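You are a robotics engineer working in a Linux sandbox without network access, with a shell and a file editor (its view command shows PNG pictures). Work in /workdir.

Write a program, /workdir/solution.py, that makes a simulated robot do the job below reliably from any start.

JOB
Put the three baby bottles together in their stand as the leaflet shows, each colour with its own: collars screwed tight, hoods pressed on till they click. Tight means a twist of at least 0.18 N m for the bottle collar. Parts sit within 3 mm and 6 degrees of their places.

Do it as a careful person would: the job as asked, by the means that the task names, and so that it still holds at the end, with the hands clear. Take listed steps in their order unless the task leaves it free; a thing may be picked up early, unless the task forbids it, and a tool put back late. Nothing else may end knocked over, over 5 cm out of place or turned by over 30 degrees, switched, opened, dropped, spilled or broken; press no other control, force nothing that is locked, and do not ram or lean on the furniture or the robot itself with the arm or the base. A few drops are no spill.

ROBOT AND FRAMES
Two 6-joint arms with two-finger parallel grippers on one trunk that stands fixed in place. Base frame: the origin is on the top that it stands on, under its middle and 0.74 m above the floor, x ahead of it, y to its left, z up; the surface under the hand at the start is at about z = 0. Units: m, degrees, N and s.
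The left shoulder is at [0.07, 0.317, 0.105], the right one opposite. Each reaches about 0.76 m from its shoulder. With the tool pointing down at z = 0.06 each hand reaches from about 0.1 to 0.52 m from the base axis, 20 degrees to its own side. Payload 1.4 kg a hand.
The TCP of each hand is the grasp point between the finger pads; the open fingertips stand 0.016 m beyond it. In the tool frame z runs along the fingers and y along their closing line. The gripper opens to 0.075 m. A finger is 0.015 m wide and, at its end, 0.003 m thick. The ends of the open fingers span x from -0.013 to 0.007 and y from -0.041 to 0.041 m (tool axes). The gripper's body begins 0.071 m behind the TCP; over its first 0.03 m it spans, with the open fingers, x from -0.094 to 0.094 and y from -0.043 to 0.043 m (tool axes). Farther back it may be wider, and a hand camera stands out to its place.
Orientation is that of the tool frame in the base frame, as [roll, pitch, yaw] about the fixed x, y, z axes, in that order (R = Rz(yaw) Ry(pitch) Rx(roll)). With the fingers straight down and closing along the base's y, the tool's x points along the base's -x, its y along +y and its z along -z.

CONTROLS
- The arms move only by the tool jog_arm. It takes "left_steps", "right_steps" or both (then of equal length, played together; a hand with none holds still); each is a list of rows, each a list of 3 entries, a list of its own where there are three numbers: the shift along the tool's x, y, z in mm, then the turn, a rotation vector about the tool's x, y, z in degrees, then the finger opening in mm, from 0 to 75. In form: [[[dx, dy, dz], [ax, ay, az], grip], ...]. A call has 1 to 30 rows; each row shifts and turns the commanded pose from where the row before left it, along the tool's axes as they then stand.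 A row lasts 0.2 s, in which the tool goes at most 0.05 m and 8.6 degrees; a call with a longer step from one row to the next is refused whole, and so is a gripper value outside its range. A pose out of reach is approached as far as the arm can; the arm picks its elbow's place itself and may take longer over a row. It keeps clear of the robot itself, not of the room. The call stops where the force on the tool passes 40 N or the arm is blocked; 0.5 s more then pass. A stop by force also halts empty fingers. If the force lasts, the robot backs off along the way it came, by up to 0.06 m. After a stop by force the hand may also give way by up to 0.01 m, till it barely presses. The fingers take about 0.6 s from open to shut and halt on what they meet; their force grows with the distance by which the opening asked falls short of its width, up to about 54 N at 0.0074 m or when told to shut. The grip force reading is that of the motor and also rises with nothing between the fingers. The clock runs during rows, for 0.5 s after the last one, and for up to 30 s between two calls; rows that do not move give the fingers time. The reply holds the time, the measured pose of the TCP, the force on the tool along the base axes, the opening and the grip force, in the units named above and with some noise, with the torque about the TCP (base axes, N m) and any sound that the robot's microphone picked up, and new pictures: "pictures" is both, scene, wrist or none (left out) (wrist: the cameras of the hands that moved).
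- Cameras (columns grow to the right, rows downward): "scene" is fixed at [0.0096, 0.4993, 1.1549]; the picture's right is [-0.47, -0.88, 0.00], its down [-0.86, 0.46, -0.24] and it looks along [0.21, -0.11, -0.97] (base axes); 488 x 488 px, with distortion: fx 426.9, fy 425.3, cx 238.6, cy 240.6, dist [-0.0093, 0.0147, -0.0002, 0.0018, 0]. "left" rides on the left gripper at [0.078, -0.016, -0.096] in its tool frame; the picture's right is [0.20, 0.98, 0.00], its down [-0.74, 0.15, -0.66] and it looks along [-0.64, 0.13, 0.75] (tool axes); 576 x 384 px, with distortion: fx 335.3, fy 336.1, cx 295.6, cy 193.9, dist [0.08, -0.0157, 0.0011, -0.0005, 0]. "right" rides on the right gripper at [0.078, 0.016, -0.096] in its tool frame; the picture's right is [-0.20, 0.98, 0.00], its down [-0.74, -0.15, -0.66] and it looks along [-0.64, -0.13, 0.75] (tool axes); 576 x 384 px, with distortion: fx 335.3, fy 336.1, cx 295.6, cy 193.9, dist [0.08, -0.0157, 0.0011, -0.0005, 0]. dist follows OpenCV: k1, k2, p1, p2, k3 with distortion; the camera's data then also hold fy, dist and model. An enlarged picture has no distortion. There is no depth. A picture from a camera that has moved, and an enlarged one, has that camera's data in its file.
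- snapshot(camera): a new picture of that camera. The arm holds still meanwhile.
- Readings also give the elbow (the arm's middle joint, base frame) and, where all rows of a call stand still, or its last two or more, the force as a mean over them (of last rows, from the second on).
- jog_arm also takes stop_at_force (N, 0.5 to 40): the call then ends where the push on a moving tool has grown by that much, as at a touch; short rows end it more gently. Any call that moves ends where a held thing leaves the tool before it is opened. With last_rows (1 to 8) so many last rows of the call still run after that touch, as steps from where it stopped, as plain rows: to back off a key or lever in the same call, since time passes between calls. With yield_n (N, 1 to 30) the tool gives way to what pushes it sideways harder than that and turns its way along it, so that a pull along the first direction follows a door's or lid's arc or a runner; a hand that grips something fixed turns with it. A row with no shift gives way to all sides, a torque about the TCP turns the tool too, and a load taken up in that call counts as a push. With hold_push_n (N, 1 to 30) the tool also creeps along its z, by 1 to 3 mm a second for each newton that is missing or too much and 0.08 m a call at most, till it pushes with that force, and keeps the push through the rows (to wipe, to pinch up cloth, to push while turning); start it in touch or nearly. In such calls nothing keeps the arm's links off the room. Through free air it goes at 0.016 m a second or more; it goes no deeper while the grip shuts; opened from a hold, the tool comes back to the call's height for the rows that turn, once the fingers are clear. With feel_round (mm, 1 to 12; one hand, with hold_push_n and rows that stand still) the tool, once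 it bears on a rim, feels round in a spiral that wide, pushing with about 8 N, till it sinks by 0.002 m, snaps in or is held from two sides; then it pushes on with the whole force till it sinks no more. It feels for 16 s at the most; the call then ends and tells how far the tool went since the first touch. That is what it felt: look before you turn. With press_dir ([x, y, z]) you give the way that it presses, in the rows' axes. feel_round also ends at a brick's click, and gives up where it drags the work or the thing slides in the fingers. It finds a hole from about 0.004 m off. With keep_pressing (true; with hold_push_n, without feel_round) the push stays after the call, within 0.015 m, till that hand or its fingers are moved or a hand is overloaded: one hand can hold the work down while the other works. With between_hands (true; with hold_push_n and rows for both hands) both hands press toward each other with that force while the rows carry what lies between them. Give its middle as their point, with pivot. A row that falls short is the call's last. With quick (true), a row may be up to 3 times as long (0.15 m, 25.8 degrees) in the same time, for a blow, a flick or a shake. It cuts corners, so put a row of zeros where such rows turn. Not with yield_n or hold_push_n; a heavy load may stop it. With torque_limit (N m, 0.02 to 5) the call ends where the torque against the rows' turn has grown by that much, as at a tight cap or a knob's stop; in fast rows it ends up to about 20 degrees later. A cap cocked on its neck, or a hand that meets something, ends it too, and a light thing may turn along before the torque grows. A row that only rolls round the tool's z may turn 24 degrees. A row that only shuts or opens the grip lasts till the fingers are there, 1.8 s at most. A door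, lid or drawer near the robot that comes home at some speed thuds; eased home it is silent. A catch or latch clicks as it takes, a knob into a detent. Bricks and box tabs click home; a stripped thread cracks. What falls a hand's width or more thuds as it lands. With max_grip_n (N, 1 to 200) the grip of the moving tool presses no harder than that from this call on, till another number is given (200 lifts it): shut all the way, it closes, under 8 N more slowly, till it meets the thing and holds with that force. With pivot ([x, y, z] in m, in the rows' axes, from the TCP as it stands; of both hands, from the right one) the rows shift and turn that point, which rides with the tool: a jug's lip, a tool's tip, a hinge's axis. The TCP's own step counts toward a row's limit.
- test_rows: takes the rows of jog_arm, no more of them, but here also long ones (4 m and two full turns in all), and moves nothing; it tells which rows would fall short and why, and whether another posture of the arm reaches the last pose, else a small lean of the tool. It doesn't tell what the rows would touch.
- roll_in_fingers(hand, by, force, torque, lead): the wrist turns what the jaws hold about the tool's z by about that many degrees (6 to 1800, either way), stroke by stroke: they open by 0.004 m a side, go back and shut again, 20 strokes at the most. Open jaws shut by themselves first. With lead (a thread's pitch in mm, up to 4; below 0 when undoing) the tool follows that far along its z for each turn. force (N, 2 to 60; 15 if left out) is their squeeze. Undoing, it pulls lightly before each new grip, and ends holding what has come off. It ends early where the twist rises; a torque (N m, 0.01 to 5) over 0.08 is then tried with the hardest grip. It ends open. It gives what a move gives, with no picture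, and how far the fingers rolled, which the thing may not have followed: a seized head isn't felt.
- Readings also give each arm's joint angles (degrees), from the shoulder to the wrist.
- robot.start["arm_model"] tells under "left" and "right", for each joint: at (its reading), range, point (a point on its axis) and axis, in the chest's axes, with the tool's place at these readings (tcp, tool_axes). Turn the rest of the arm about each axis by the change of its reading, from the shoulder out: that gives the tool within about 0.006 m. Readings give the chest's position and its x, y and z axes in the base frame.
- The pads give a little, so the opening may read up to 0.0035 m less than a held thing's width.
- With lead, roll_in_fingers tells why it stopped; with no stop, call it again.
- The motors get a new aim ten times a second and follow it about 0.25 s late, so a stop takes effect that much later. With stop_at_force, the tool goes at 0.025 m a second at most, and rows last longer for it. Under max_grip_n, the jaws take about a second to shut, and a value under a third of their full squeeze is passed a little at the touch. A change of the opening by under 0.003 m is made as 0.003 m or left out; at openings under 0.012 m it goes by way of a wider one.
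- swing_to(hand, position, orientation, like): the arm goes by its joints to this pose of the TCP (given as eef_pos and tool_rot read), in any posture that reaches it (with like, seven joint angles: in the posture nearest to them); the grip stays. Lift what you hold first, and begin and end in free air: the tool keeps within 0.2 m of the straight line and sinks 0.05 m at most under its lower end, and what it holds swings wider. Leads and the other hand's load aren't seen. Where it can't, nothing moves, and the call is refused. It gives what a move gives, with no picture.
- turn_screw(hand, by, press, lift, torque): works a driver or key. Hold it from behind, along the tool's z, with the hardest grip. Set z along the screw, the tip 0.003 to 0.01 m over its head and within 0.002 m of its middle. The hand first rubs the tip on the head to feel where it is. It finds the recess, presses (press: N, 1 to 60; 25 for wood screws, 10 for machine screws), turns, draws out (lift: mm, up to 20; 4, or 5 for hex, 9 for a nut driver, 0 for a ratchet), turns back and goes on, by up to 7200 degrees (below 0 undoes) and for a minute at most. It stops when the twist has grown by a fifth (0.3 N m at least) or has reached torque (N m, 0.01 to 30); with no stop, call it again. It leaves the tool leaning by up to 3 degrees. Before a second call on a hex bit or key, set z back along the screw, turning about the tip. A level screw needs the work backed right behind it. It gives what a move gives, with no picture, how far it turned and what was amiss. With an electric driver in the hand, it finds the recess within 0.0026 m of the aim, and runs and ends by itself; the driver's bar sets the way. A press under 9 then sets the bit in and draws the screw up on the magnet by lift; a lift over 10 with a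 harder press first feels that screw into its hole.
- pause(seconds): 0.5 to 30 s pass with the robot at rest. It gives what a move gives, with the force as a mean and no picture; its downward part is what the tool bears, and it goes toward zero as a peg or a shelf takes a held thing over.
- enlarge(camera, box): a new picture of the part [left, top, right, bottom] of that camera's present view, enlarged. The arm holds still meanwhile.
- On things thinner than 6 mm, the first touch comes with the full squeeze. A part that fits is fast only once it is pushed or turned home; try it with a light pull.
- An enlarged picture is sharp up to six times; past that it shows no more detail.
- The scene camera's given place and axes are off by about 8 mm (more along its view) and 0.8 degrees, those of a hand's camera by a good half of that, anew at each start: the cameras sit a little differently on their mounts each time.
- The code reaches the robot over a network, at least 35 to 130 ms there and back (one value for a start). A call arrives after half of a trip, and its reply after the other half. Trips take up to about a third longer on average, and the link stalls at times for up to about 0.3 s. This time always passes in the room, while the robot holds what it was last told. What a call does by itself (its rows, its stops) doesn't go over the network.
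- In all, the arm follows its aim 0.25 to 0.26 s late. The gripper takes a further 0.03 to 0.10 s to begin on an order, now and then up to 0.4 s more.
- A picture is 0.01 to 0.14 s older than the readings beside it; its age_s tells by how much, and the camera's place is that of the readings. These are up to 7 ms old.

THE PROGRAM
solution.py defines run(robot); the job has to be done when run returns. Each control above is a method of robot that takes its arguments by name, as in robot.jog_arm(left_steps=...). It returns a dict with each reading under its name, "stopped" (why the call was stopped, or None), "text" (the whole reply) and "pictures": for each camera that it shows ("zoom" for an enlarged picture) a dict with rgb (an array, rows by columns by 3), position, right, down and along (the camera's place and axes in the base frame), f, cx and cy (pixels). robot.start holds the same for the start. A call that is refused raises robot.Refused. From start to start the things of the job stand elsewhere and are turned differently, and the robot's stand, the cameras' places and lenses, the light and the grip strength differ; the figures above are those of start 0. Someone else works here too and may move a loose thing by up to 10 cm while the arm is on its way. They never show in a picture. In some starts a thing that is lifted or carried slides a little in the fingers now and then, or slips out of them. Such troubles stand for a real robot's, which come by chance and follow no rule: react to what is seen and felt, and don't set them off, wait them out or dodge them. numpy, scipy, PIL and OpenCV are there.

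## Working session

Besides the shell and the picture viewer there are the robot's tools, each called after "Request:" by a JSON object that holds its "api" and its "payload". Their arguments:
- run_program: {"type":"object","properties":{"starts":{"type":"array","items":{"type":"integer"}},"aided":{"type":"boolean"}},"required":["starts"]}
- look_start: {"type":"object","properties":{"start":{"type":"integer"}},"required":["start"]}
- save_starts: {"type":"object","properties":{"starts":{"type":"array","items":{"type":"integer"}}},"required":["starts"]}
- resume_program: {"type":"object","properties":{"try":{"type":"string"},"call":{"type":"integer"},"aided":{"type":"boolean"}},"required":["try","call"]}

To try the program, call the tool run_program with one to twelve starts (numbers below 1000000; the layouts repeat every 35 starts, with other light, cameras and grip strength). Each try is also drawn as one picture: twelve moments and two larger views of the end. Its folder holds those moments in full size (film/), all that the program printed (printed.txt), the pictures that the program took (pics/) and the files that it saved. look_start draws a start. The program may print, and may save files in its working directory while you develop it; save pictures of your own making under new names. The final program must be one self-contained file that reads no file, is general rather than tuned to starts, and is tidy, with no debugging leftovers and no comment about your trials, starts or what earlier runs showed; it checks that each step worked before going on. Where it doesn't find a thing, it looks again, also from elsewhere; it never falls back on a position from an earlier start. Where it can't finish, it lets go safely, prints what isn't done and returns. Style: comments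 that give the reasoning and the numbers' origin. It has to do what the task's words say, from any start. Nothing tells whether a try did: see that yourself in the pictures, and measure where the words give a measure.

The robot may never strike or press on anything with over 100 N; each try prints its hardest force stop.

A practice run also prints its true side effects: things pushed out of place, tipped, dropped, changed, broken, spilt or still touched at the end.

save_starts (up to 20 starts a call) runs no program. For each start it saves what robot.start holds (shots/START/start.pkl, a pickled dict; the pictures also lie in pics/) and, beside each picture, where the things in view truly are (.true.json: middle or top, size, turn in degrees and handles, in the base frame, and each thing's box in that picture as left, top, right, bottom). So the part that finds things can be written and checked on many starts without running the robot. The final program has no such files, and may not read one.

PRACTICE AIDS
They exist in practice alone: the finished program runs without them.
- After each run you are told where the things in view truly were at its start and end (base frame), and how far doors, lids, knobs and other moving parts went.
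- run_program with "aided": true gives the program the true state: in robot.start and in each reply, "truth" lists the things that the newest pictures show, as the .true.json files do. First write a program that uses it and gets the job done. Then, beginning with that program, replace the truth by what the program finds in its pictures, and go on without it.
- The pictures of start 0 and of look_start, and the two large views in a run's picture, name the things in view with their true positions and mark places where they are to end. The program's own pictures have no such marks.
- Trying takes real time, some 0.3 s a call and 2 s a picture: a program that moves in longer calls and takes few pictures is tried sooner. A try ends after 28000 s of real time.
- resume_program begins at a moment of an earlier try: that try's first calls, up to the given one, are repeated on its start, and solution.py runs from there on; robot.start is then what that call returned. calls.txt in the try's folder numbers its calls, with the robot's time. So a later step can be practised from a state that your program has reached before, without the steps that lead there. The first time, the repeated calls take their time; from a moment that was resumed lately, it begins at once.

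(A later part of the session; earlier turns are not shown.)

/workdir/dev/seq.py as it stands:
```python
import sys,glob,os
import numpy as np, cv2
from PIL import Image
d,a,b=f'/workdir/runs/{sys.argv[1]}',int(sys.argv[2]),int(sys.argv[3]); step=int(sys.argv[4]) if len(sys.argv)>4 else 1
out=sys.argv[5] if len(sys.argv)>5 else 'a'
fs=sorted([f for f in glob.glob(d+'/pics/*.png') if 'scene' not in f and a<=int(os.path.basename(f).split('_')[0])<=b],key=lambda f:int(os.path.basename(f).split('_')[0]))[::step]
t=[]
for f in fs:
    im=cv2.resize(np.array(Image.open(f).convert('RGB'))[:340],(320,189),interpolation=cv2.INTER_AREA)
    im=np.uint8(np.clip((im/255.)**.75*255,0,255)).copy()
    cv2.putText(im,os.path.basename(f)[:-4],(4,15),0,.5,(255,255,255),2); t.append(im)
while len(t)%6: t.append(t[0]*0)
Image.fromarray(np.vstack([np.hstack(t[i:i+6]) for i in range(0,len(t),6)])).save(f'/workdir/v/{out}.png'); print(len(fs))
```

```bash
cd /workdir && cat src/60_job.py
```

```text
# ------------------------------------------------------------------------------ the job

# The leaflet's order. A stack is a ring and what stands in it.
PARTS = ("bottle", "vent", "teat", "collar", "hood")
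PITCH, TIGHT = .003, .0975                          # the thread's pitch, and the tight collar's foot over the bottle's
BULB, PINCH = .0122, .0095                          # a teat's bulb, and the opening asked to hold it with some 10 N
ATTEMPTS = 8                                        # for each part in one round; a change of grip counts as one


def base_of(stack, kind):
    return stack[0] if kind == "bottle" else stack[:2][-1]


def seat_of(stack, kind):
    """Where the foot of a part belongs. The parts of a stack are tied in the filter, so the top
    one, which was seen last, tells as well as any."""
    return np.r_[stack[-1].place[:2], base_of(stack, kind).place[2] + HANDLING[kind].seat]


class Planner(Scout):
    """Chooses arms and grips."""

    def seating(self, arm, grip, stack):
        """The ease of putting a part in its seat with this grip, and the tool's axes for it."""
        how, lean = HANDLING[grip.kind], lean_of(grip)
        if not how.leans[0] - 10 < lean < how.leans[1] + 10 or height_of(grip) < how.heights[0] - .03:
            return 0, None
        score, R = ease(arm, self.room(arm, stack), grip, (seat_of(stack, grip.kind) + how.drop * UP)[None],
                        UP[None], how.clear - how.drop)
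        outside = max(how.leans[0] - lean, lean - how.leans[1], 0)
        liking = 1 - abs(abs(lean) - how.best) / 200 - .2 * (lean < 0) - outside / 25
        return score.max() * liking, R[0, score.argmax()]

    def relays(self, part, stack):
        """Poses on bare wood in which the part could be put down to be gripped anew, and how
        easily it would get to its seat from each."""
        long = part.kind in ("bottle", "vent")
        spots = np.array([np.r_[spot, 0] for spot in self.table.spots(.06 if long else .04)]).reshape(-1, 3)
        others = np.array([t.middle() for t in self.world.things if t is not part and not t.holder])
        reach = norm(spots[:, None] - list(BASE.values()), axis=-1).min(1)
        alone = norm(spots[:, None, :2] - others[:, :2], axis=-1).min(1) > .1
        spots = spots[(reach > .17) & (reach < .5) & (spots[:, 0] > .14) & (spots[:, 0] < self.leaflet[0] - .08)
                      & (spots[:, 1] > self.wall + .2) & alone]
        if not len(spots):
            raise Trouble("no free place on the table")
        chosen = [spots[norm(spots - stack[0].place, axis=1).argmin()]]
        while len(chosen) < min(len(spots), 12):    # spread out, but near the stand for choice
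            apart = norm(spots[:, None] - chosen, axis=-1).min(1)
            chosen.append(spots[np.argmax(apart / (.15 + norm(spots - stack[0].place, axis=1)) ** 2)])
        # On its side a part may roll. Let go at a tilt, it rights itself: this keeps within three
        # quarters of the angle at which its middle would be over its foot's edge. A vent can't
        # stand, and let go with its tube a little raised it drops onto its side.
        axes = tilted(LYING.get(part.kind, 90), 16)
        if part.kind == "vent":
            axes, ends = axes + tilted(105, 16), np.arange(32) % 16
        else:
            for tilt in range(0, {"bottle": 15, "hood": 45}.get(part.kind, 60), 15):
                axes += tilted(tilt, 12 if tilt else 1)
            ends = np.minimum(np.arange(len(axes)), 16)                 # the pose in which each comes to rest
        poses = [Thing(part.kind, part.colour, 0 * UP, axis) for axis in axes]
        places = np.array(chosen)[:, None] - [pose.middle() * [1, 1, 0] + pose.lowest()[2] * UP for pose in poses]
        axes = np.broadcast_to(axes, places.shape)
        resting = [x[:, :ends.max() + 1].reshape(-1, 3) for x in (places, axes)]
        # From a pose that leads nowhere it is at least within easy reach for another change of grip.
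        onward = .14 - .1 * norm(resting[0] - [.3, stack[0].place[1], 0], axis=1) + .02 * resting[1][:, 2]
        for arm in self.arms:
            for grip in (grip_on(part, lean) for lean in range(-65, 66, 10)):
                final = self.seating(arm, grip, stack)[0]
                if final > FEASIBLE:
                    score = ease(arm, self.room(arm, [part]), grip, *resting, LIFT)[0].max(1)
                    onward = np.maximum(onward, np.minimum(score, final))
        onward = onward.reshape(len(chosen), -1)[:, ends]
        onward *= np.interp(axes[..., 2], *(([-.25, 0], [.4, 1]) if long else ([0, .7, .97, 1], [.3, .5, .7, 1])))
        return places.reshape(-1, 3), axes.reshape(-1, 3), onward.ravel()

    def relay(self, arm, grip, part, relays):
        """The best of these poses for a grip: its worth, place, axis and the tool's axes."""
        places, axes, onward = relays
        score, R = ease(arm, self.room(arm, [part]), grip, places, axes, LIFT)
        worth = np.minimum(score, onward[:, None] + .1 * score * onward[:, None]) * (score > FEASIBLE)
        i, j = np.unravel_index(worth.argmax(), worth.shape)
        return worth[i, j], places[i], axes[i], R[i, j]

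    def choose_grip(self, part, stack):
        """The arm, grip and tool's axes that take the part to its seat, or else to a relay; None if none do."""
        picks = []
        for arm in self.arms:
            room = self.room(arm, [part])
            for rank, height in enumerate(HANDLING[part.kind].heights):
                for grip in (grip_on(part, lean, height) for lean in range(-145, 146, 5)):
                    score, R = ease(arm, room, grip, part.place[None], part.axis[None], LIFT)
                    if score.max() > FEASIBLE:
                        picks.append((score.max() * .8 ** rank, arm, grip, R[0, score.argmax()]))
        picks.sort(key=lambda pick: -pick[0])

        def both(first, second):
            return (min(first, second) + .1 * (first + second)) * (second > 0)

        finals = [self.seating(arm, grip, stack)[0] for _, arm, grip, _ in picks]
        worths = [both(pick[0], final * (final > FEASIBLE + .05)) for pick, final in zip(picks, finals)]
        if picks and max(worths) < .5:
            relays, tried = self.relays(part, stack), set()
            for i, (score, arm, grip, _) in enumerate(picks):
                sort = arm, round(lean_of(grip) / 15), round(height_of(grip), 2)
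                if sort not in tried and (len(tried) < 16 or max(worths) <= 0):
                    tried.add(sort)
                    worths[i] = max(worths[i], .6 * both(score, self.relay(arm, grip, part, relays)[0]))
        return picks[np.argmax(worths)][1:] if max(worths, default=0) > 0 else None

    def choose_push(self, part):
        """The arm, the tool's axes, and the start and end of a push with the shut fingertips that
        takes a part a few centimetres toward more room and easier reach. Pushes are drawn at random."""
        n = 4000
        way, heading, roll = about(2, CHANCE.uniform(0, 2 * np.pi, (3, n)))
        way, R = way[..., 0], heading @ about(1, np.pi - CHANCE.uniform(0, rad(50), n)) @ roll
        middle = np.r_[part.middle()[:2], max(part.lowest()[2], 0) + .012]
        starts = middle - CHANCE.uniform(.025, .08, (n, 1)) * way - R @ TIPS
        ends = middle + .02 * way - R @ TIPS
        own = part_balls(part)
        tracks = own[:, :3] + np.array([0, .015, .03, .045])[:, None, None, None] * way[:, None]
        choices = []
        for arm in self.arms:
            room, rest, balls = self.room(arm), self.room(arm, [part]), hand_balls(arm.side, 0)
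            q = inverse(arm.foot(), np.array([starts + LIFT * upward(R), starts, ends]), R)
            for i in np.nonzero((arm.leeway(q).min(0) > .08) & (abs(R[:, 2, 1]) < .5))[0][:300]:
                free = min(*room.gap_at(arm.foot(), q[:2, i], balls), *rest.gap_at(arm.foot(), q[2:, i], balls))
                gaps = rest.gap(tracks[:, i], own[:, 3])
                if free > .005 and gaps.min() > min(gaps[0], 0) - .002:
                    # The hands reach best about 0.33 m from their feet.
                    far = abs(norm(tracks[-1, i, 0] - list(BASE.values()), axis=1).min() - .33)
                    choices.append((gaps[-1] + min(free, .01) - .6 * far - .2 * norm(ends[i] - starts[i]),
                                    arm, R[i], starts[i], ends[i]))
        if not choices:
            raise Trouble(f"no grip on the {part}, and no way to push it")
        return max(choices, key=lambda choice: choice[0])[1:]

    def choose_stroke(self, stack):
        """The arm and grip with the widest free swing round the collar: also the azimuths of its
        start and end, and one between them at which the hand can come down."""
        collar, choices = stack[-1], []
        places = stack[1].place + np.outer([HANDLING["collar"].seat, TIGHT], UP)
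        for arm in self.arms:
            room = self.room(arm, stack)
            for lean in range(10, 45, 5):
                grip = grip_on(collar, lean)
                free = ease(arm, room, grip, places, np.array([UP, UP]), 0, OPEN)[0].min(0) > .35
                way_in = ease(arm, room, grip, places[:1], UP[None], LIFT, OPEN)[0][0]
                for i in np.nonzero(free & (way_in > FEASIBLE))[0]:
                    ahead, back = (min(np.cumprod(np.roll(free, -i)[:0:-1][::way]).sum(), 8) for way in (-1, 1))
                    choices.append((ahead + back + 4 * way_in[i] - lean / 10 + 2 * (arm is self.busy),
                                    arm, grip, AZIMUTHS[i] + rad(10) * np.array([ahead, 0, -back])))
        if not choices:
            raise Trouble(f"no room to turn the {collar}")
        return max(choices, key=lambda choice: choice[0])[1:]


class Job(Planner):
    def __init__(self, robot):
        super().__init__(robot)
        self.fast = set()                           # collars that are tight and hoods that have clicked
        self.attempts = Counter()                   # by colour and stage
        self.serving = None                         # the colour that is being worked on

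    # -------------------------------------------------------------------------- picking and placing

    def hover(self, arm, p, R, rise, extra=.02):
        """Go to `rise` above a pose, or somewhat higher if the arm reaches."""
        q = inverse(arm.foot(), p + np.linspace(rise, rise + extra, 5)[:, None] * upward(R), R)
        good = (arm.leeway(q) > .05) & (self.room(arm).gap_at(arm.foot(), np.nan_to_num(q), arm.balls()) > .005)
        if arm.leeway(q[:1]) < 0:
            raise Trouble(f"the {arm.side} arm does not reach")
        arm.goal = q[0]
        self.go(arm, q[np.nonzero(good)[0].max(initial=0)])

    def lift(self, arm, rise):
        """Rise by as much of this as the arm can."""
        p, R = arm.pose()
        lifts = np.arange(.005, rise + .001, .005)
        reached = np.cumprod(arm.leeway(inverse(arm.foot(), p + lifts[:, None] * upward(R), R)) > .015).sum()
        if reached:
            arm.expect(arm.slide(p + lifts[reached - 1] * upward(R), R))
            arm.rebase()

    def lower(self, arm, p, R, step, force):
        """Go down to a pose, or to a touch; returns how far short that is. The joints' friction can
        feel like a touch, but only once."""
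        for _ in range(2):
            through = arm.slide(p, R, step, stop_at_force=force)
            short = (arm.pose()[0] - p)[2]
            if short < (.004 if through else .002):
                break
            arm.expect(through or "row's line" in arm.halt)
        return short

    def holds(self, arm, grip):
        # The pads give by up to 3.5 mm. Empty jaws go to the opening asked and rest there with no force.
        return -.006 < arm.opening - width_of(grip) < .004 and arm.reading("gripper_force") > 2

    def pick(self, part, arm, grip, R):
        arm.grip, ground = width_of(grip) + SPARE, 0

        def pose():
            p, R_now = tool_for(grip, part.place, part.axis, R)
            # Of slanting jaws the lower one has to touch first: the upper one would roll the part out.
            p = p + .006 * R_now[2, 1] * R_now[:, 1]
            dig = max(part.lowest()[2] + .001 + lowest_finger(R_now, arm.grip), ground) - p[2]
            # The fingertips reach 9 mm beyond the middle of the pads: any higher, they would miss the axis.
            if dig > .0095:
                raise Trouble(f"the fingers do not get down round the {part}")
            return p + max(dig, 0) * upward(R_now), R_now

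        def check(may_be_dark):
            for _ in range(3):
                before = part.middle()
                if self.look(arm).get(part) == 0 and not may_be_dark or part not in self.world.things:
                    arm.goal = None
                    raise Trouble(f"the {part} is no longer where it was")
                if norm(part.middle() - before) < .005:
                    break

        self.hover(arm, *pose(), LIFT)
        check(False)
        p, R = pose()                               # the close look may have moved it toward something
        way = inverse(arm.foot(), p + np.linspace(0, LIFT, 4)[:, None] * upward(R), R)
        if self.room(arm, [part]).gap_at(arm.foot(), way, arm.balls()).min() < -.001:
            raise Trouble(f"no room for the hand round the {part}")
        arm.settle(p + (LIFT - .01) * upward(R), R, .002, 2)
        self.lower(arm, p, R, .012, 12)
        touched = bool(arm.halt)                    # the table or a board, whose friction would keep the jaws open
        check(True)                                 # it now lies in the hand's shadow
        ground = (arm.pose()[0][2] + .001) * touched
        arm.settle(*pose(), .0012, 2)
        arm.set_grip(PINCH * (part.kind == "teat"), HANDLING[part.kind].force)
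        if not self.holds(arm, grip):
            raise Trouble(f"the grip on the {part} failed at {1000 * arm.opening:.0f} mm")
        # The jaws have centred it and turned it square to themselves. A teat's bulb gives, and all of it with it.
        held, height = part.within(*arm.pose()), height_of(grip)
        axis = unit(held.axis * [1, 0, 1])
        dent = np.array([0, np.sqrt(np.clip(1 - arm.opening / BULB, .01, .3)), 0]) * (part.kind == "teat")
        arm.gripped = Thing(part.kind, part.colour, held.at(height) * [1, 0, 1] - height * axis, axis, dent)
        arm.load = part
        self.world.renew(part, arm.gripped, .002, rad(4), arm)
        if part.colour in COLOURS:                  # there is only one of it
            for twin in self.best(part.colour, part.kind):
                if twin is not part:
                    self.world.remove(twin)
        self.lift(arm, LIFT + .02)
        self.watch(arm)

    def watch(self, arm, stack=()):
        """Look at the held part, which may have slid in the fingers, and at the stack below it. All
        pictures show the part alike and share their errors, so each starts from the grip as taken."""
< truncated lines 255-294 >
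...nd))
        if axis[2] > .5:
            down.place[2], down.axis = down.lowest()[2], UP
        self.let_go(arm, down.place, down.axis, LIFT + .02)
        self.look(arm)

    def nudge(self, part):
        arm, R, start, end = self.choose_push(part)
        arm.set_grip(0, 10)
        self.hover(arm, start, R, LIFT)
        if self.lower(arm, start, R, .012, 8) < .005:
            arm.slide(end, R, .006, stop_at_force=8)
        self.world.dropped.add((part.colour, part.kind))
        self.world.lose(part)
        self.lift(arm, LIFT + .02)

    def put(self, arm, stack, R):
        """Lower the held part into its seat, steering by pictures that show both."""
        part, how = arm.load, HANDLING[arm.load.kind]

        def pose(rise):
            return tool_for(part, seat_of(stack, part.kind) + rise * UP, UP, R)

        def line_up(rise, within):
            for _ in range(4):
                self.watch(arm, stack)
                held = part.carried(*arm.pose())
                off = held.place - seat_of(stack, part.kind) - rise * UP
                if norm(off[:2]) < within and abs(off[2]) < .003 and angle_between(held.axis, UP) < rad(2):
                    break
                arm.settle(*pose(rise), .8 * within, 3)

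        self.hover(arm, *pose(0), how.clear)
        line_up(how.clear, .0025)
        for _ in range(3):
            arm.settle(*pose(how.entry + .004), .0015, 2)
            line_up(how.entry + .004, .001 if part.kind in ("collar", "hood", "teat") else .0014)
            short = self.lower(arm, *pose(how.drop), .004, 8) + min(how.drop, 0)
            if short < .004:
                return self.let_go(arm, seat_of(stack, part.kind), UP, max(how.clear, LIFT) + .015)
            self.world.shake(stack[1:] or stack, np.array([.001, .001, 0]) * (len(stack) > 1))
            self.lift(arm, how.entry + .006 - short)
        raise Trouble(f"the {part} does not go in")

    def sits(self, part, stack):
        """Whether the part is upright on the stack's axis at the height of its seat."""
        # A hood rests a little high till it is pressed.
        height, sunk = HANDLING[part.kind].seat + .002 * (part.kind == "hood"), .004 if part.kind == "hood" else .003
        if len(stack) > 1:
            self.world.shake(stack[1:], np.array([.0008, .0008, 0]))
        for attempt in range(4):
            shown = self.inspect(part) if attempt or not self.busy else self.look(self.busy)
            if part not in self.world.things:
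                return False
            if shown.get(part) == 0 and attempt:
                self.world.shake([part], .003, rad(8))
            elif shown.get(part):
                off = part.middle() - base_of(stack, part.kind).at(height + MIDDLE[part.kind])
                # The task allows 3 mm and 6 degrees; a single look has to show it well within that.
                misfit = max(norm(off[:2]) / .003, abs(off[2]) / sunk, angle_between(part.axis, UP) / rad(6))
                if misfit < (.65 if attempt == 0 else 1):
                    return True
                if attempt > 1:
                    break
        return False

    def add_part(self, stack):
        """Take the stack's next part one stage on: to its seat, or to where it can be gripped better."""
        kind = PARTS[len(stack) - 1]
        colour = {"vent": "blue", "teat": "beige"}.get(kind, stack[0].colour)
        attempts = self.attempts[stack[0].colour, len(stack)]

        def on_top():
            return next((t for t in self.best(colour, kind) if norm(t.place - seat_of(stack, kind)) < .035), None)

        def accept(part):
            if not part or not self.sits(part, stack):
                return False
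            self.world.tie(part, base_of(stack, kind), HANDLING[kind].seat,
                           [.001, .001, .003 if kind in ("collar", "hood") else .0004], rad(.7))
            part.seated = True
            stack.append(part)
            print(f"{part} placed")
            return True

        carried_over = self.busy and self.busy.load
        if not carried_over:
            if accept(on_top()):
                return
            part = on_top() or self.find(colour, kind, attempts)
            choice = self.choose_grip(part, stack)
            if not choice:                          # perched in its seat, or wedged against something
                return self.push_down(part, stack, [7]) if part is on_top() else self.nudge(part)
            self.pick(part, *choice)
        arm, part = self.busy, self.busy.load
        score, R = self.seating(arm, part, stack)
        # After trouble with a part in the hand, a new grip is tried every other time.
        if part.kind != kind or score < FEASIBLE or carried_over and attempts % 2 == 0:
            return self.set_down(arm, stack)
        arm.heard = ""
        self.put(arm, stack, R)
        if kind == "hood" and "snap" in arm.heard:
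            self.fast.add(part)
        if not accept(part):
            raise Trouble(f"the {part} does not sit in its place")

    # -------------------------------------------------------------------------- screwing and pressing

    def screw(self, stack):
        """Turn the collar on in strokes. The bottle spins freely in its ring and is held only by the
        friction under its foot, about 0.02 N m for each newton of push: so the push is the clutch."""
        bottle, collar = stack[1], stack[-1]
        arm, grip, (start, way_in, end) = self.choose_stroke(stack)

        def poses(a, b):
            R = about(2, np.linspace(a, b, int(abs(b - a) / rad(7)) + 2)[1:]) @ swing(grip.axis, UP)
            return collar.place - R @ grip.place, R

        def pose(a):
            return [x[-1] for x in poses(a, a)]

        def swing_round(a, b):
            arm.expect(arm.play(arm.motors_for(inverse(arm.foot(), *poses(a, b))), rest=1))

        arm.grip = OPEN
        self.hover(arm, *pose(way_in), LIFT, .01)
        self.look(arm)
        arm.expect(arm.slide(*pose(way_in), .012))
        azimuth, turned, since_down, stops = way_in, 0, 0, 0
        while True:
            swing_round(azimuth, start)
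            azimuth = start
            self.world.shake([collar], np.array([0, 0, .001]))
            self.world.shake(stack[1:], np.array([.0005, .0005, 0]))
            self.look(arm)
            # The collar comes down by 7 mm in all. One that jams high up is cocked on its thread.
            high = collar.place[2] - bottle.place[2] - TIGHT
            down = high < .0025
            since_down *= down
            if down and stops >= 2 or since_down > rad(900) or turned > rad(2200) or stops >= 5:
                break
            arm.settle(*pose(start), .0012, 2)
            arm.set_grip(0, 32)
            if not self.holds(arm, grip):
                raise Trouble(f"the grip on the {collar} failed")
            p, R = poses(start, end)
            p[:, 2] = arm.pose()[0][2] - np.linspace(0, PITCH * (start - end) / (2 * np.pi), len(p))
            q = np.array([arm.posture(), *inverse(arm.foot(), p, R)])
            pushing = arm.motors_for(q) + arm.yielding(q, PADS, 18 if since_down < rad(450) else 25)
            arm.play([(arm.aim + pushing[0]) / 2, pushing[0]], rest=1)
            through = arm.play(pushing[1:], rest=1, torque_limit=.25)
            stroke = max(-turn_of(arm.pose()[1] @ pose(start)[1].T)[2], 0)
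            azimuth, turned, since_down = start - stroke, turned + stroke, since_down + stroke
            stops = stops + 1 if "torque" in arm.halt else 0
            if through:
                arm.play([arm.motors_for(q[-1])], rest=0)
            arm.set_grip(OPEN)
        swing_round(azimuth, way_in)
        self.lift(arm, LIFT + .015)
        if not (down and stops >= 2):
            raise Trouble(f"the {collar} does not get tight")
        self.fast.add(collar)
        print(f"{collar} tight")

    def push_down(self, part, stack, forces):
        """Press on a part's top with shut fingertips, so that no hard grip has to carry the push.
        The forces are tried in turn till it clicks."""
        top, choices = BULK[part.kind][-1][2] / 1000, []
        for arm in self.arms:
            room = self.room(arm, [*stack, part])
            for lean in range(15, 50, 5):
                grip = grip_on(part, lean, top, TIPS)
                score, R = ease(arm, room, grip, (part.at(top) - top * UP)[None], UP[None], .015, 0)
                choices.append((score.max() - lean / 200 + .2 * (arm is self.busy), arm, R[0, score.argmax()]))
        _, arm, R = max(choices, key=lambda choice: choice[0])
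        self.hover(arm, part.at(top) - R @ TIPS, R, .015, .01)
        self.look(arm)
        arm.set_grip(0, 10)
        p = part.at(top) - R @ TIPS
        arm.settle(p + .004 * UP, R, .001, 3)
        arm.heard = ""
        arm.slide(p - .001 * UP, R, .004)
        for force in forces:
            q = inverse(arm.foot(), np.r_[p[:2], arm.pose()[0][2]], R)
            through = arm.play([arm.motors_for(q) + arm.yielding(q, TIPS, force)], rest=3)
            if "snap" in arm.heard or not through:
                break
        arm.play([arm.motors_for(q)], rest=0)
        if "snap" in arm.heard:
            self.fast.add(part)
        self.lift(arm, .025)
        arm.set_grip(OPEN)
        if part in self.world.things:
            self.world.shake([part], np.array([.0005, .0005, .002]), 0 if part.seated else rad(6))

    def press(self, stack):
        hood = stack[-1]
        self.push_down(hood, stack, (7, 13, 19, 25, 30, 34))        # push fits take 5 to about 25 N
        if hood not in self.fast:
            raise Trouble(f"the {hood} did not click")
        print(f"{hood} clicked")

    # -------------------------------------------------------------------------- the whole

    def recover(self, trouble):
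        """After any trouble: note a lost part, open an empty hand and get it out of the thick."""
        print(f"trouble: {trouble}")
        for arm in self.arms:
            arm.shunned += [] if arm.goal is None else [arm.goal]
            arm.goal = None
        arm = self.busy
        if not arm:
            return
        arm.play([arm.motors])
        if arm.load and not self.holds(arm, arm.gripped):
            part = arm.load
            self.world.dropped.add((part.colour, part.kind))
            seat = seat_of(self.stacks[self.serving], part.kind)
            if norm((part.carried(*arm.pose()).place - seat)[:2]) < .015:
                self.release(arm, seat, UP)         # it may have fallen into its place
            else:
                self.world.lose(part)
                arm.load = None
        if not arm.load and arm.grip <= PINCH:
            arm.set_grip(min(arm.opening + SPARE, OPEN))
        if self.room(arm).gap_at(arm.foot(), arm.posture()[None], arm.balls()) < .02:
            self.back_out(arm)

    def back_out(self, arm):
        """Rise out of the thick. If the robot's guard or a joint's end bars the straight way up, rise
        in small steps that lean at random, and come no nearer to anything."""
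        goal = arm.pose()[0][2] + LIFT - .01
        with suppress(Trouble):
            self.lift(arm, LIFT)
        for _ in range(12):
            (p, R), room = arm.pose(), self.room(arm)
            if p[2] > goal:
                return
            places = p + CHANCE.normal([0, 0, .012], [.005, .005, .003], (100, 3))
            q = inverse(arm.foot(), places, turn(CHANCE.normal(0, rad(4), (100, 3))) @ R)
            q = np.array([arm.posture(), *q[arm.leeway(q) > .015]])
            gaps = room.gap_at(arm.foot(), q, arm.balls())
            steps = q[1:][gaps[1:] > min(gaps[0], .01) - .001]
            if not len(steps):
                return
            with suppress(Trouble):
                arm.follow(steps[:1])

    def stage(self, stack):
        """From 1 for the bare ring to 6; a half less while the collar or the hood is loose."""
        return len(stack) - .5 * (stack[-1].kind in ("collar", "hood") and stack[-1] not in self.fast)

    def open_steps(self):
        """The stage, the attempts so far and the colour of each stack that can still be worked on."""
        steps = []
        for colour, stack in self.stacks.items():
            top = stack[-1]
            if top.credit < 0 and top.kind not in ("ring", "collar") and top not in self.fast:
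                stack.pop()                         # missed in several pictures: it is checked anew
                top.seated, top.credit = False, 1.9 * SURE
            stage = self.stage(stack)
            if stage < 6 and self.attempts[colour, stage] < ATTEMPTS:
                steps.append((stage, self.attempts[colour, stage], colour))
        return steps

    def assemble(self):
        """Do each of the leaflet's steps for all three bottles before the next."""
        self.attempts.clear()
        while True:
            steps = self.open_steps()
            if self.busy and self.busy.load:        # the part in the hand comes first
                steps = [step for step in steps if step[2] == self.serving]
                if not steps:
                    self.empty_hand()
                    continue
            if not steps:
                return
            stage, _, self.serving = min(steps)
            try:
                {4.5: self.screw, 5.5: self.press}.get(stage, self.add_part)(self.stacks[self.serving])
            except Trouble as trouble:
                self.recover(trouble)
            self.attempts[self.serving, stage] += 1
            for arm in self.arms:
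                arm.goal = None

    def empty_hand(self):
        """Put down a part that can't be fitted; as a last resort, on whatever is below it."""
        arm = self.busy
        for _ in range(3):
            try:
                if arm.load:
                    self.set_down(arm, self.stacks[self.serving])
            except Trouble as trouble:
                self.recover(trouble)
        if arm.load:
            p, R = arm.pose()
            with suppress(Trouble):
                self.lower(arm, p - arm.load.carried(p, R).lowest()[2] * UP, R, .01, 6)
            down = arm.load.carried(*arm.pose())
            with suppress(Trouble):
                self.let_go(arm, down.place, down.axis, LIFT)

    def report(self):
        for colour in COLOURS:
            stage = self.stage(self.stacks[colour]) if self.stacks else 1
            step = {4.5: "tightening the collar", 5.5: "pressing the hood on"}.get(stage)
            print(f"{colour} bottle done" if stage == 6 else
                  f"not done: the {colour} bottle, from {step or 'fitting the ' + PARTS[int(stage) - 1]} on")


def run(robot):
    job = Job(robot)
    try:
        job.survey()
        for _ in range(3):                          # what was in the way in one round may be gone in the next
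            job.assemble()
    except Trouble as trouble:
        job.recover(trouble)
    with suppress(Trouble):
        job.park()
    job.report()
```

```bash
cd /workdir && cat dev/audit.py && python3 dev/audit.py 038 "{2012:(.348,.171,-180),2013:(.333,.06,25),2014:(.385,.194,-165),2015:(.367,.23,109),2016:(.329,.212,166),2017:(.321,.164,-140)}" a && python3 dev/audit.py 038 "{2018:(.376,.157,94),2019:(.298,.119,29),2020:(.321,-.089,27),2021:(.329,-.014,39),2022:(.326,-.14,-20),2023:(.279,.203,-174)}" b; ls -la v/a.png v/b.png
```

```text
# for each start of a final run: hand pictures that show the stand best, in several stretches of the run
import sys,glob,os,json,re
import numpy as np, cv2
from PIL import Image
run=sys.argv[1]; stands=eval(sys.argv[2]); out=sys.argv[3] if len(sys.argv)>3 else 'a'
rows=[]
for n,(x,y,yaw) in stands.items():
    d=f'/workdir/runs/{run}_start{n}'
    fs=sorted([f for f in glob.glob(d+'/pics/*.json') if 'scene' not in f],key=lambda f:int(os.path.basename(f).split('_')[0]))
    nums=np.array([int(os.path.basename(f).split('_')[0]) for f in fs]); N=nums.max()
    u=np.array([np.cos(np.radians(yaw)),np.sin(np.radians(yaw)),0])
    P=np.array([[x,y,z]+k*.088*u for k in(-1,0,1) for z in (.07,.15)])
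    tiles=[]
    for lo,hi in ((.3,.42),(.42,.56),(.62,.8),(.93,1.01)):
        best=None
        for f,k in zip(fs,nums):
            if not lo*N<=k<hi*N: continue
            c=json.load(open(f)); R=np.array([c['right'],c['down'],c['along']]); L=(P-c['position'])@R.T
            if L[:,2].min()<.03: continue
            px=L[:,:2]/L[:,2:]*c['f']+[c['cx'],c['cy']]
            m=np.minimum(np.minimum(px[:,0],576-px[:,0]),np.minimum(px[:,1],300-px[:,1]))
            s=np.clip(m,-60,30).sum()-200*L[:,2].mean()+.3*(k-lo*N)
            if best is None or s>best[0]: best=s,f,k
        a=np.array(Image.open(best[1][:-4]+'png').convert('RGB'))[:340].copy() if best else np.zeros((340,576,3),np.uint8)
        a=cv2.resize(a,(480,283),interpolation=cv2.INTER_AREA)
        if best: cv2.putText(a,f'{n} #{best[2]}',(5,18),0,.6,(255,255,255),2)
        tiles.append(a)
    rows.append(np.hstack(tiles))
Image.fromarray(np.vstack(rows)).save(f'/workdir/v/{out}.png')
-rw-r--r-- 1 agent agent 4247975 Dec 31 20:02 v/a.png
-rw-r--r-- 1 agent agent 4463673 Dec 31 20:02 v/b.png
```

```bash
cd /workdir && for s in 2014 2021 2022 2023; do echo "== $s"; cat runs/038_start$s/printed.txt | cut -c1-200; done
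```

```text
== 2014
green bottle placed
yellow bottle placed
pink bottle placed
blue vent placed
yellow bottle placed
pink bottle placed
blue vent placed
blue vent placed
beige teat placed
beige teat placed
beige teat placed
green collar placed
trouble: the pink collar is no longer where it was
yellow collar placed
pink collar placed
trouble: the green collar does not get tight
pink collar tight
yellow collar tight
green collar tight
green hood placed
pink hood placed
yellow hood placed
green hood clicked
pink hood clicked
yellow hood clicked
green bottle done
pink bottle done
yellow bottle done
== 2021
green bottle placed
pink bottle placed
yellow bottle placed
blue vent placed
yellow bottle placed
blue vent placed
blue vent placed
beige teat placed
trouble: the right arm was stopped in row 3 (right hand): the held thing left the tool; the commanded pose is now the measured one
beige teat placed
trouble: the left arm was out of reach
trouble: the left arm was out of reach
trouble: the left arm was out of reach
trouble: the left arm was out of reach
trouble: the left arm was out of reach
trouble: the left arm was out of reach
trouble: the left arm was out of reach
green collar placed
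yellow collar placed
green collar tight
yellow collar tight
trouble: the green hood is no longer where it was
green hood placed
yellow hood placed
green hood clicked
yellow hood clicked
trouble: the right arm was out of reach
trouble: the right arm was out of reach
trouble: the left arm was out of reach
trouble: the right arm was out of reach
trouble: the left arm was out of reach
trouble: the right arm was out of reach
trouble: the left arm was out of reach
trouble: the left arm was out of reach
trouble: the right arm was out of reach
trouble: the right arm was out of reach
beige teat placed
pink collar placed
pink collar tight
pink hood placed
pink hood clicked
green bottle done
pink bottle done
yellow bottle done
== 2022
pink bottle placed
yellow bottle placed
green bottle placed
blue vent placed
blue vent placed
trouble: the right arm was out of reach
trouble: the right arm was out of reach
trouble: the right arm was out of reach
trouble: the right arm was out of reach
blue vent placed
beige teat placed
beige teat placed
beige teat placed
green collar placed
pink collar placed
yellow collar placed
green collar tight
pink collar tight
yellow collar tight
trouble: the green hood is no longer where it was
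pink hood placed
yellow hood placed
green hood placed
green hood clicked
pink hood clicked
yellow hood clicked
green bottle done
pink bottle done
yellow bottle done
== 2023
green bottle placed
pink bottle placed
yellow bottle placed
blue vent placed
blue vent placed
blue vent placed
beige teat placed
beige teat placed
beige teat placed
trouble: the left arm was out of reach
trouble: the pink collar is no longer where it was
yellow collar placed
trouble: the left arm was out of reach
pink collar placed
green collar placed
green collar tight
pink collar tight
yellow collar tight
green hood placed
pink hood placed
yellow hood placed
green hood clicked
pink hood clicked
yellow hood clicked
green bottle done
pink bottle done
yellow bottle done
```

View /workdir/v/a.png

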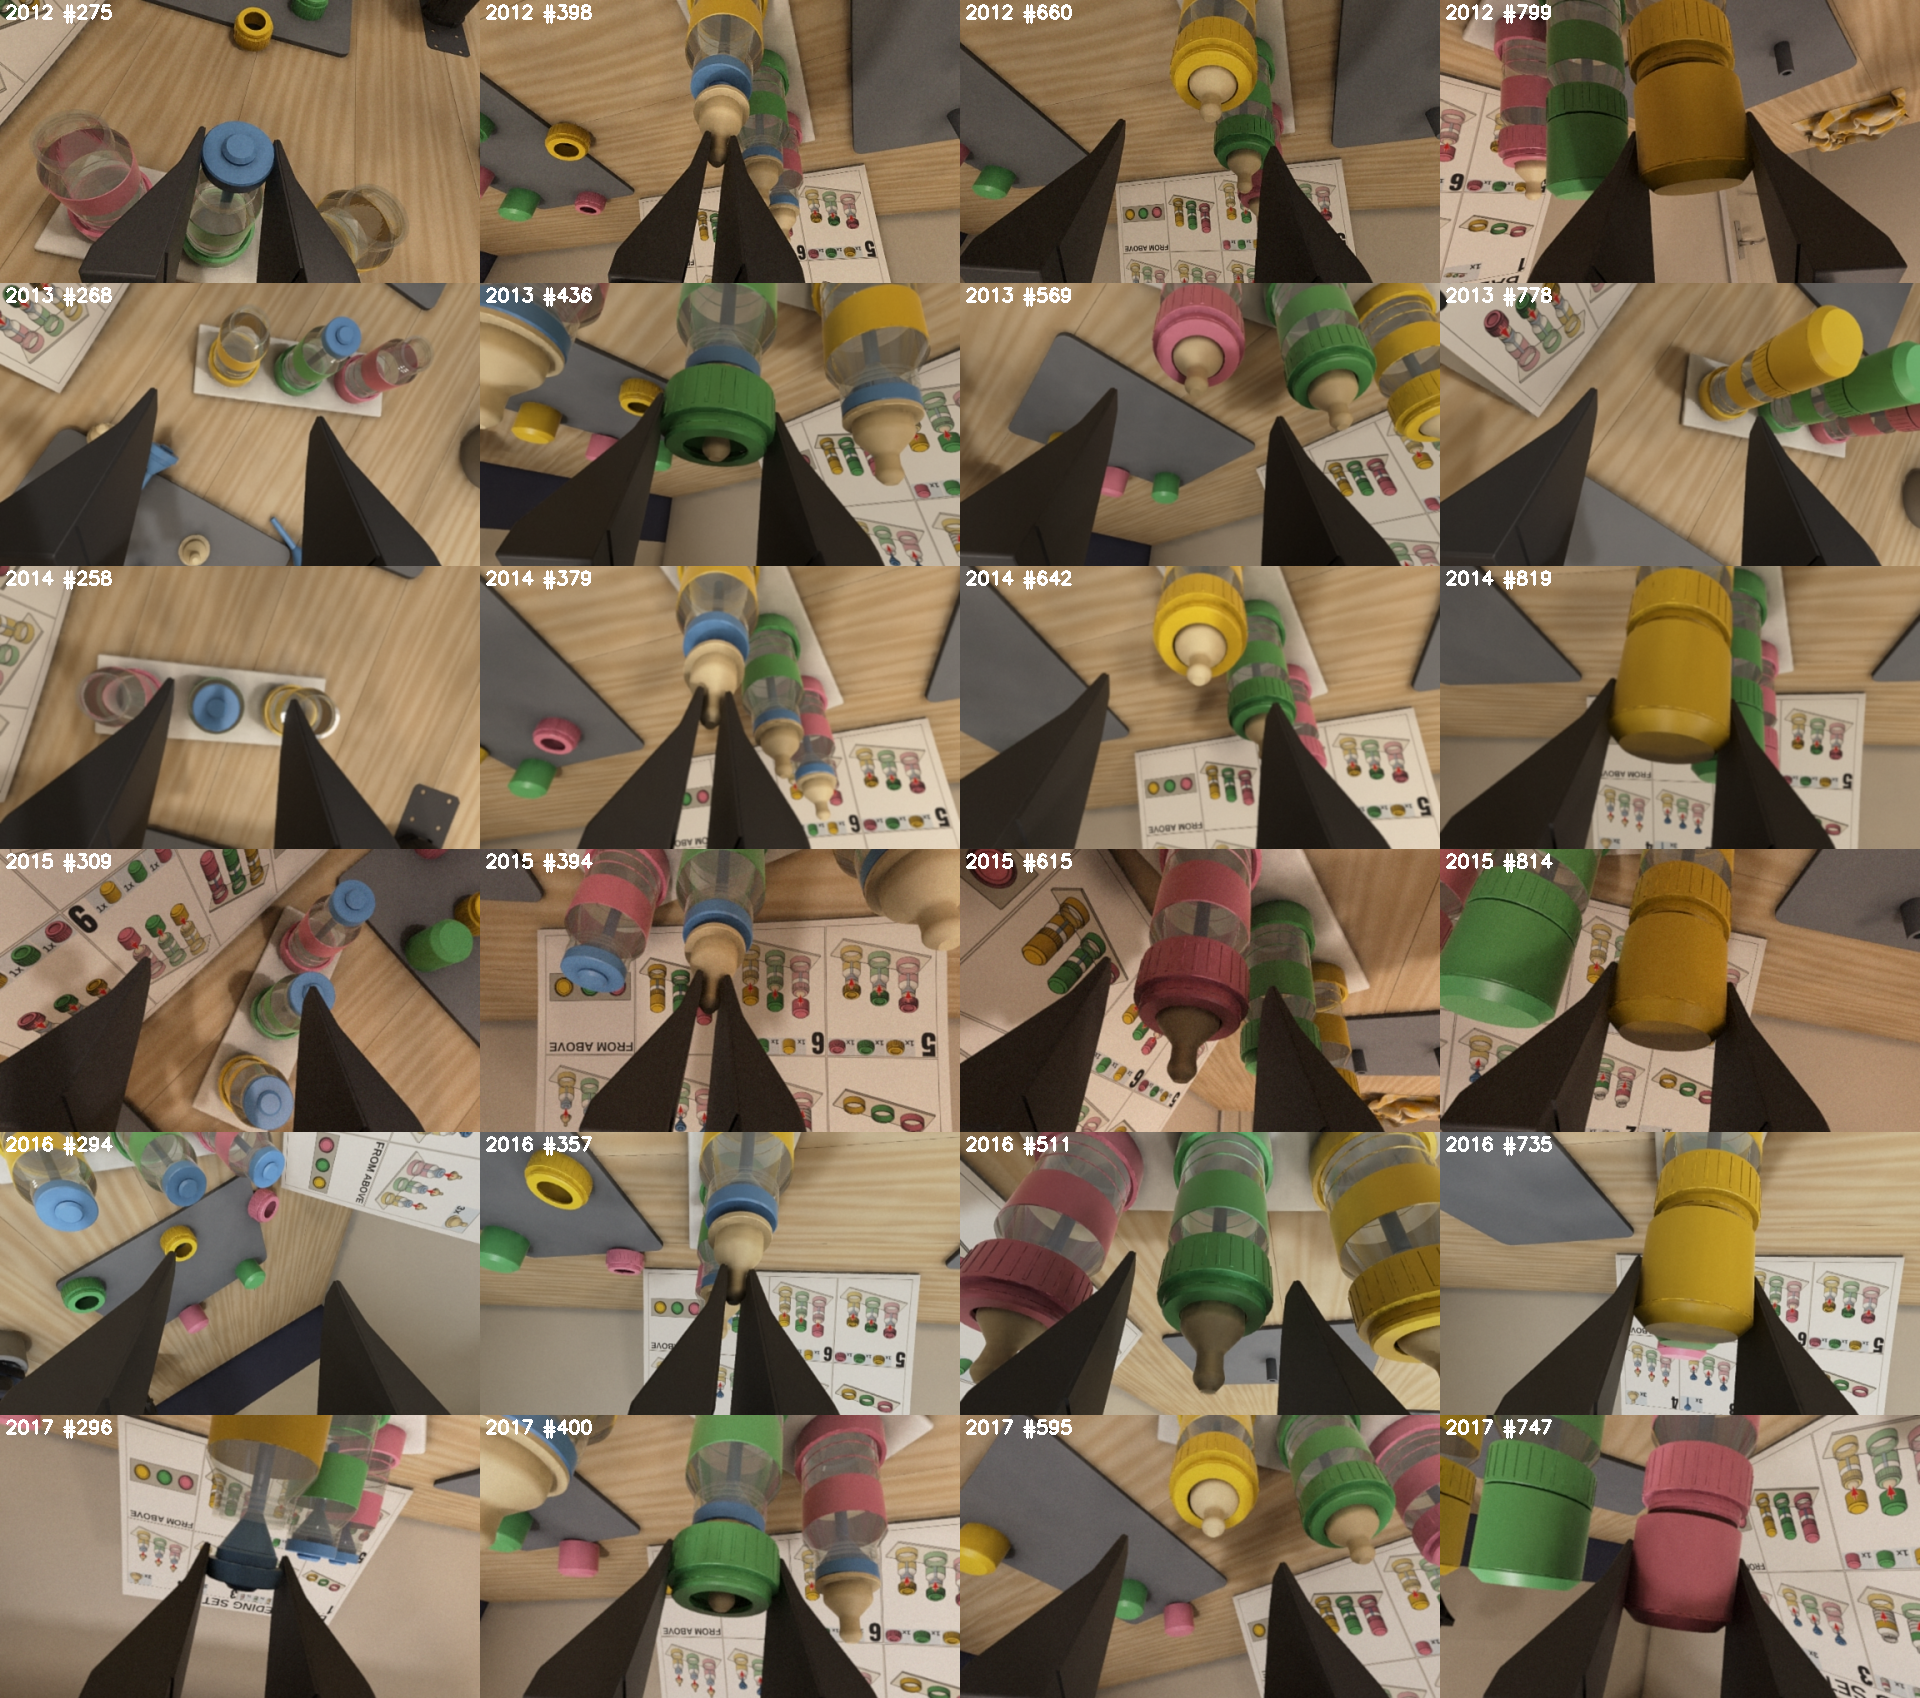

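View /workdir/v/b.png

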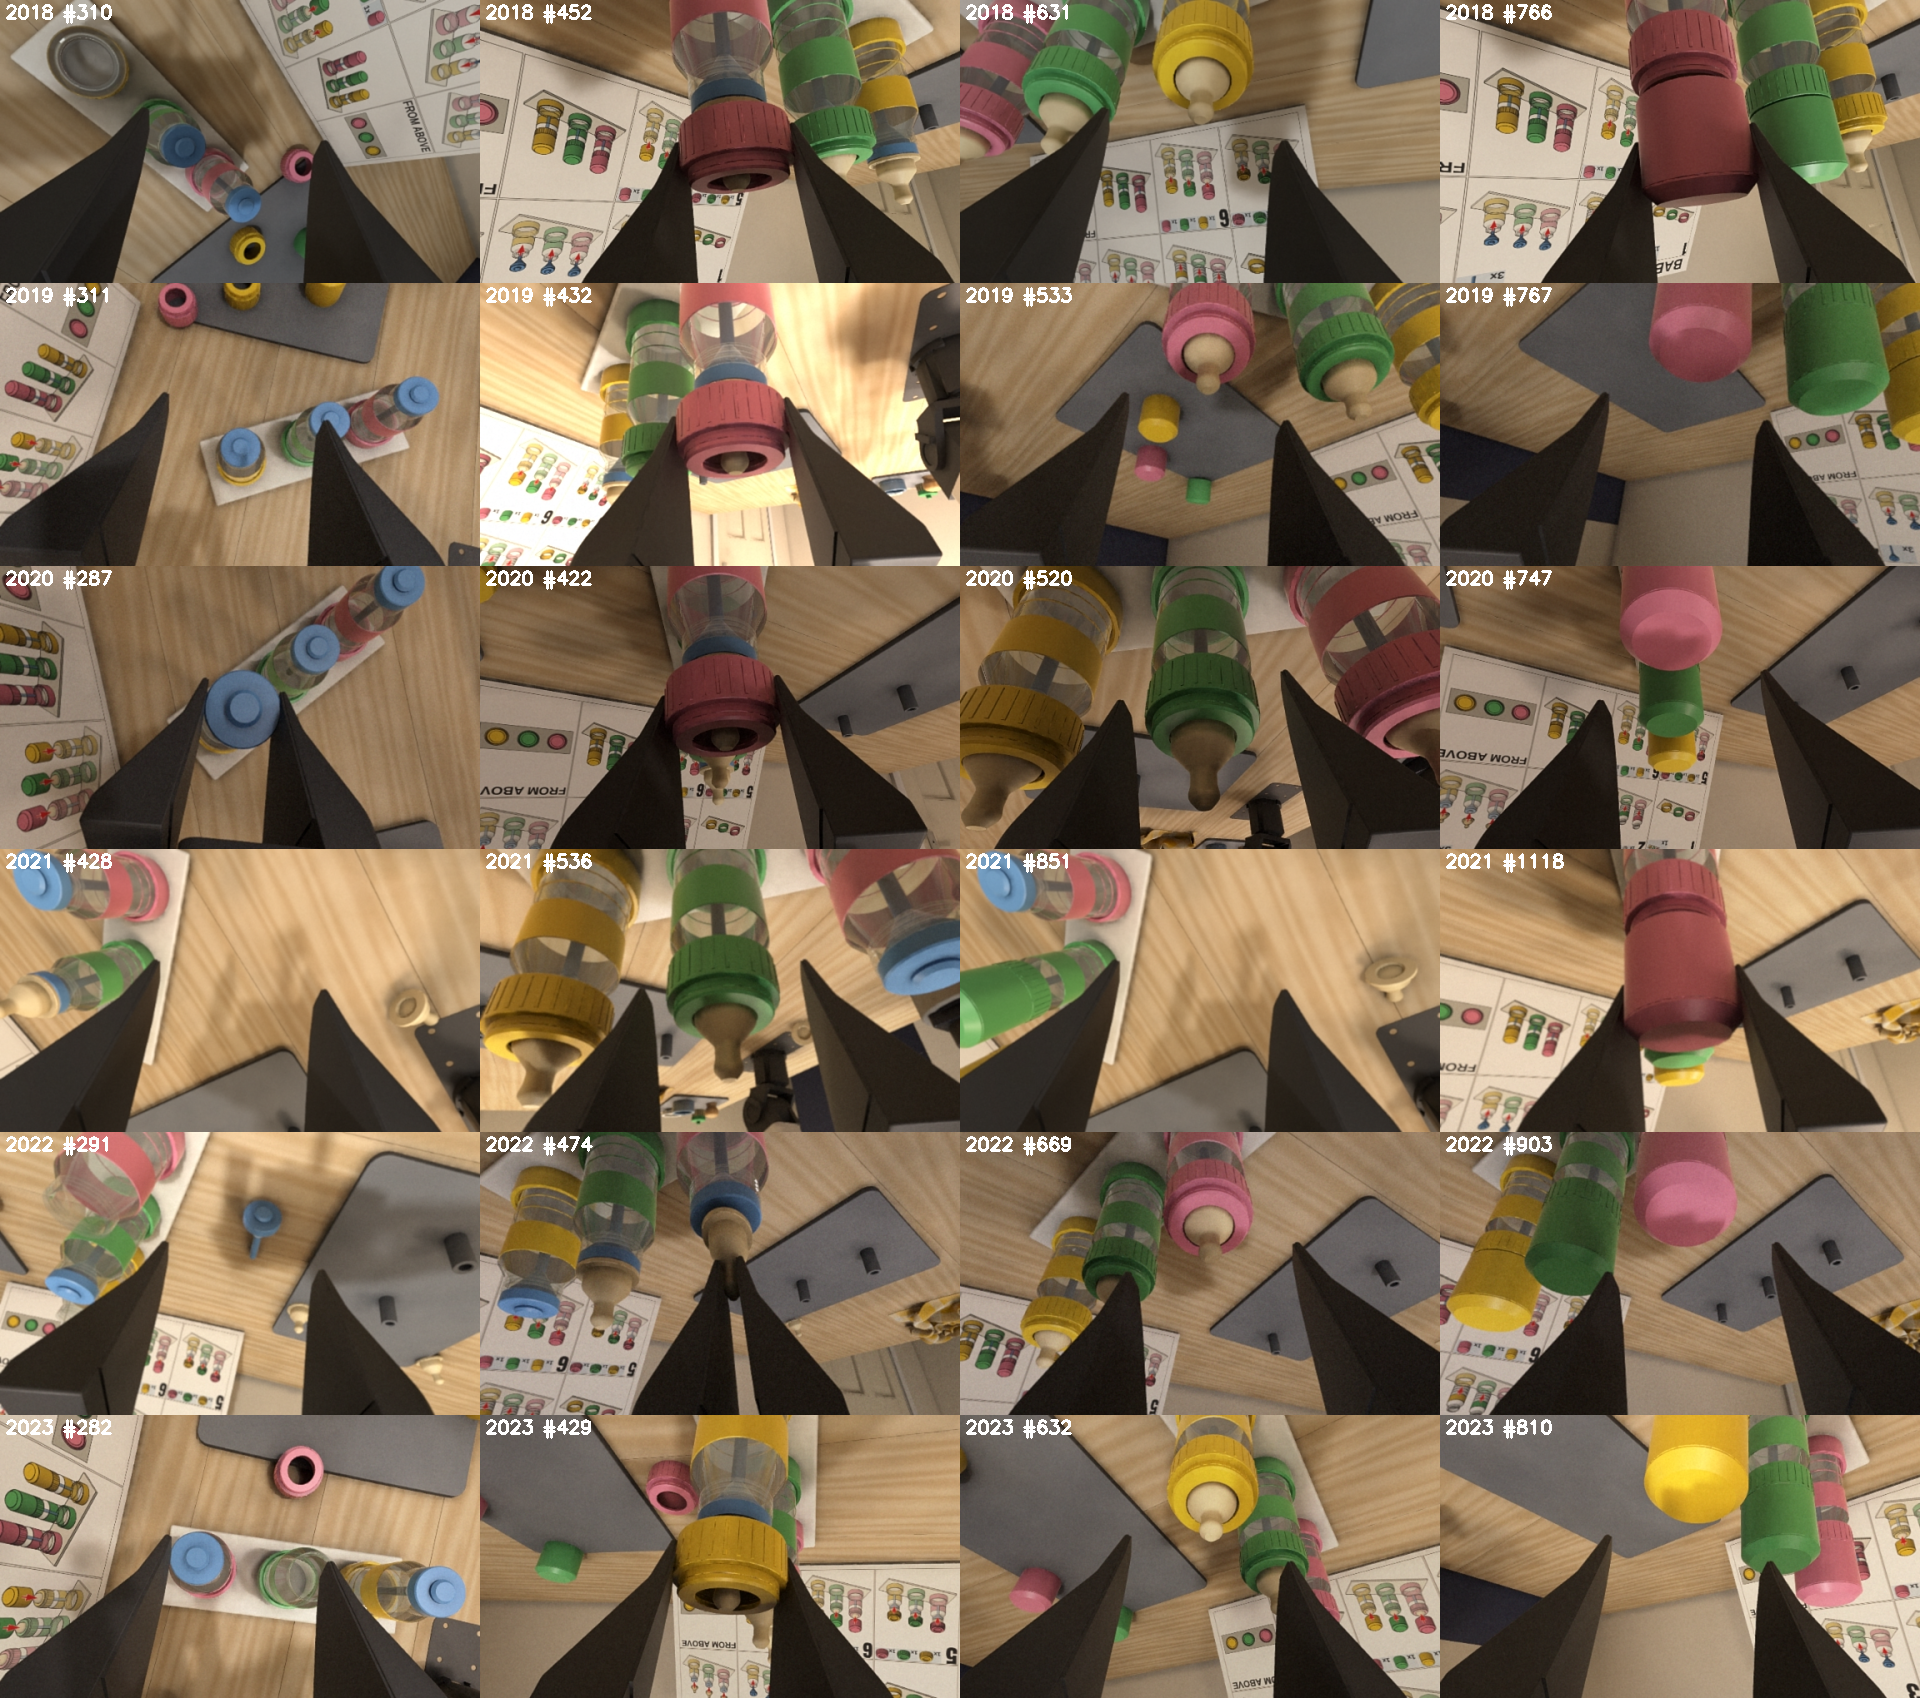

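```bash
cd /workdir && ls runs/038_start2021 | head; wc -l runs/038_start2021/calls.txt; sed -n 395,420p runs/038_start2021/calls.txt | cut -c1-260; python3 dev/seq.py 038_start2021 960 1110 4 c
```

```text
calls.txt
film
film.png
pics
printed.txt
solution.py
1071 runs/038_start2021/calls.txt
395 711.1 s jog_arm
396 712.2 s jog_arm
397 713.6 s jog_arm
398 714.8 s jog_arm
399 716.0 s jog_arm
400 717.2 s jog_arm
401 721.6 s jog_arm
402 721.7 s snapshot
403 728.0 s jog_arm
404 728.8 s jog_arm
405 731.5 s jog_arm
406 732.9 s jog_arm
407 734.1 s jog_arm
408 735.3 s jog_arm
409 736.1 s jog_arm
410 737.5 s jog_arm
411 738.9 s jog_arm
412 740.0 s jog_arm
413 744.3 s jog_arm
414 749.5 s jog_arm
415 749.6 s snapshot
416 755.5 s jog_arm
417 762.4 s jog_arm
418 762.5 s snapshot
419 764.3 s jog_arm
420 766.8 s jog_arm
9
```

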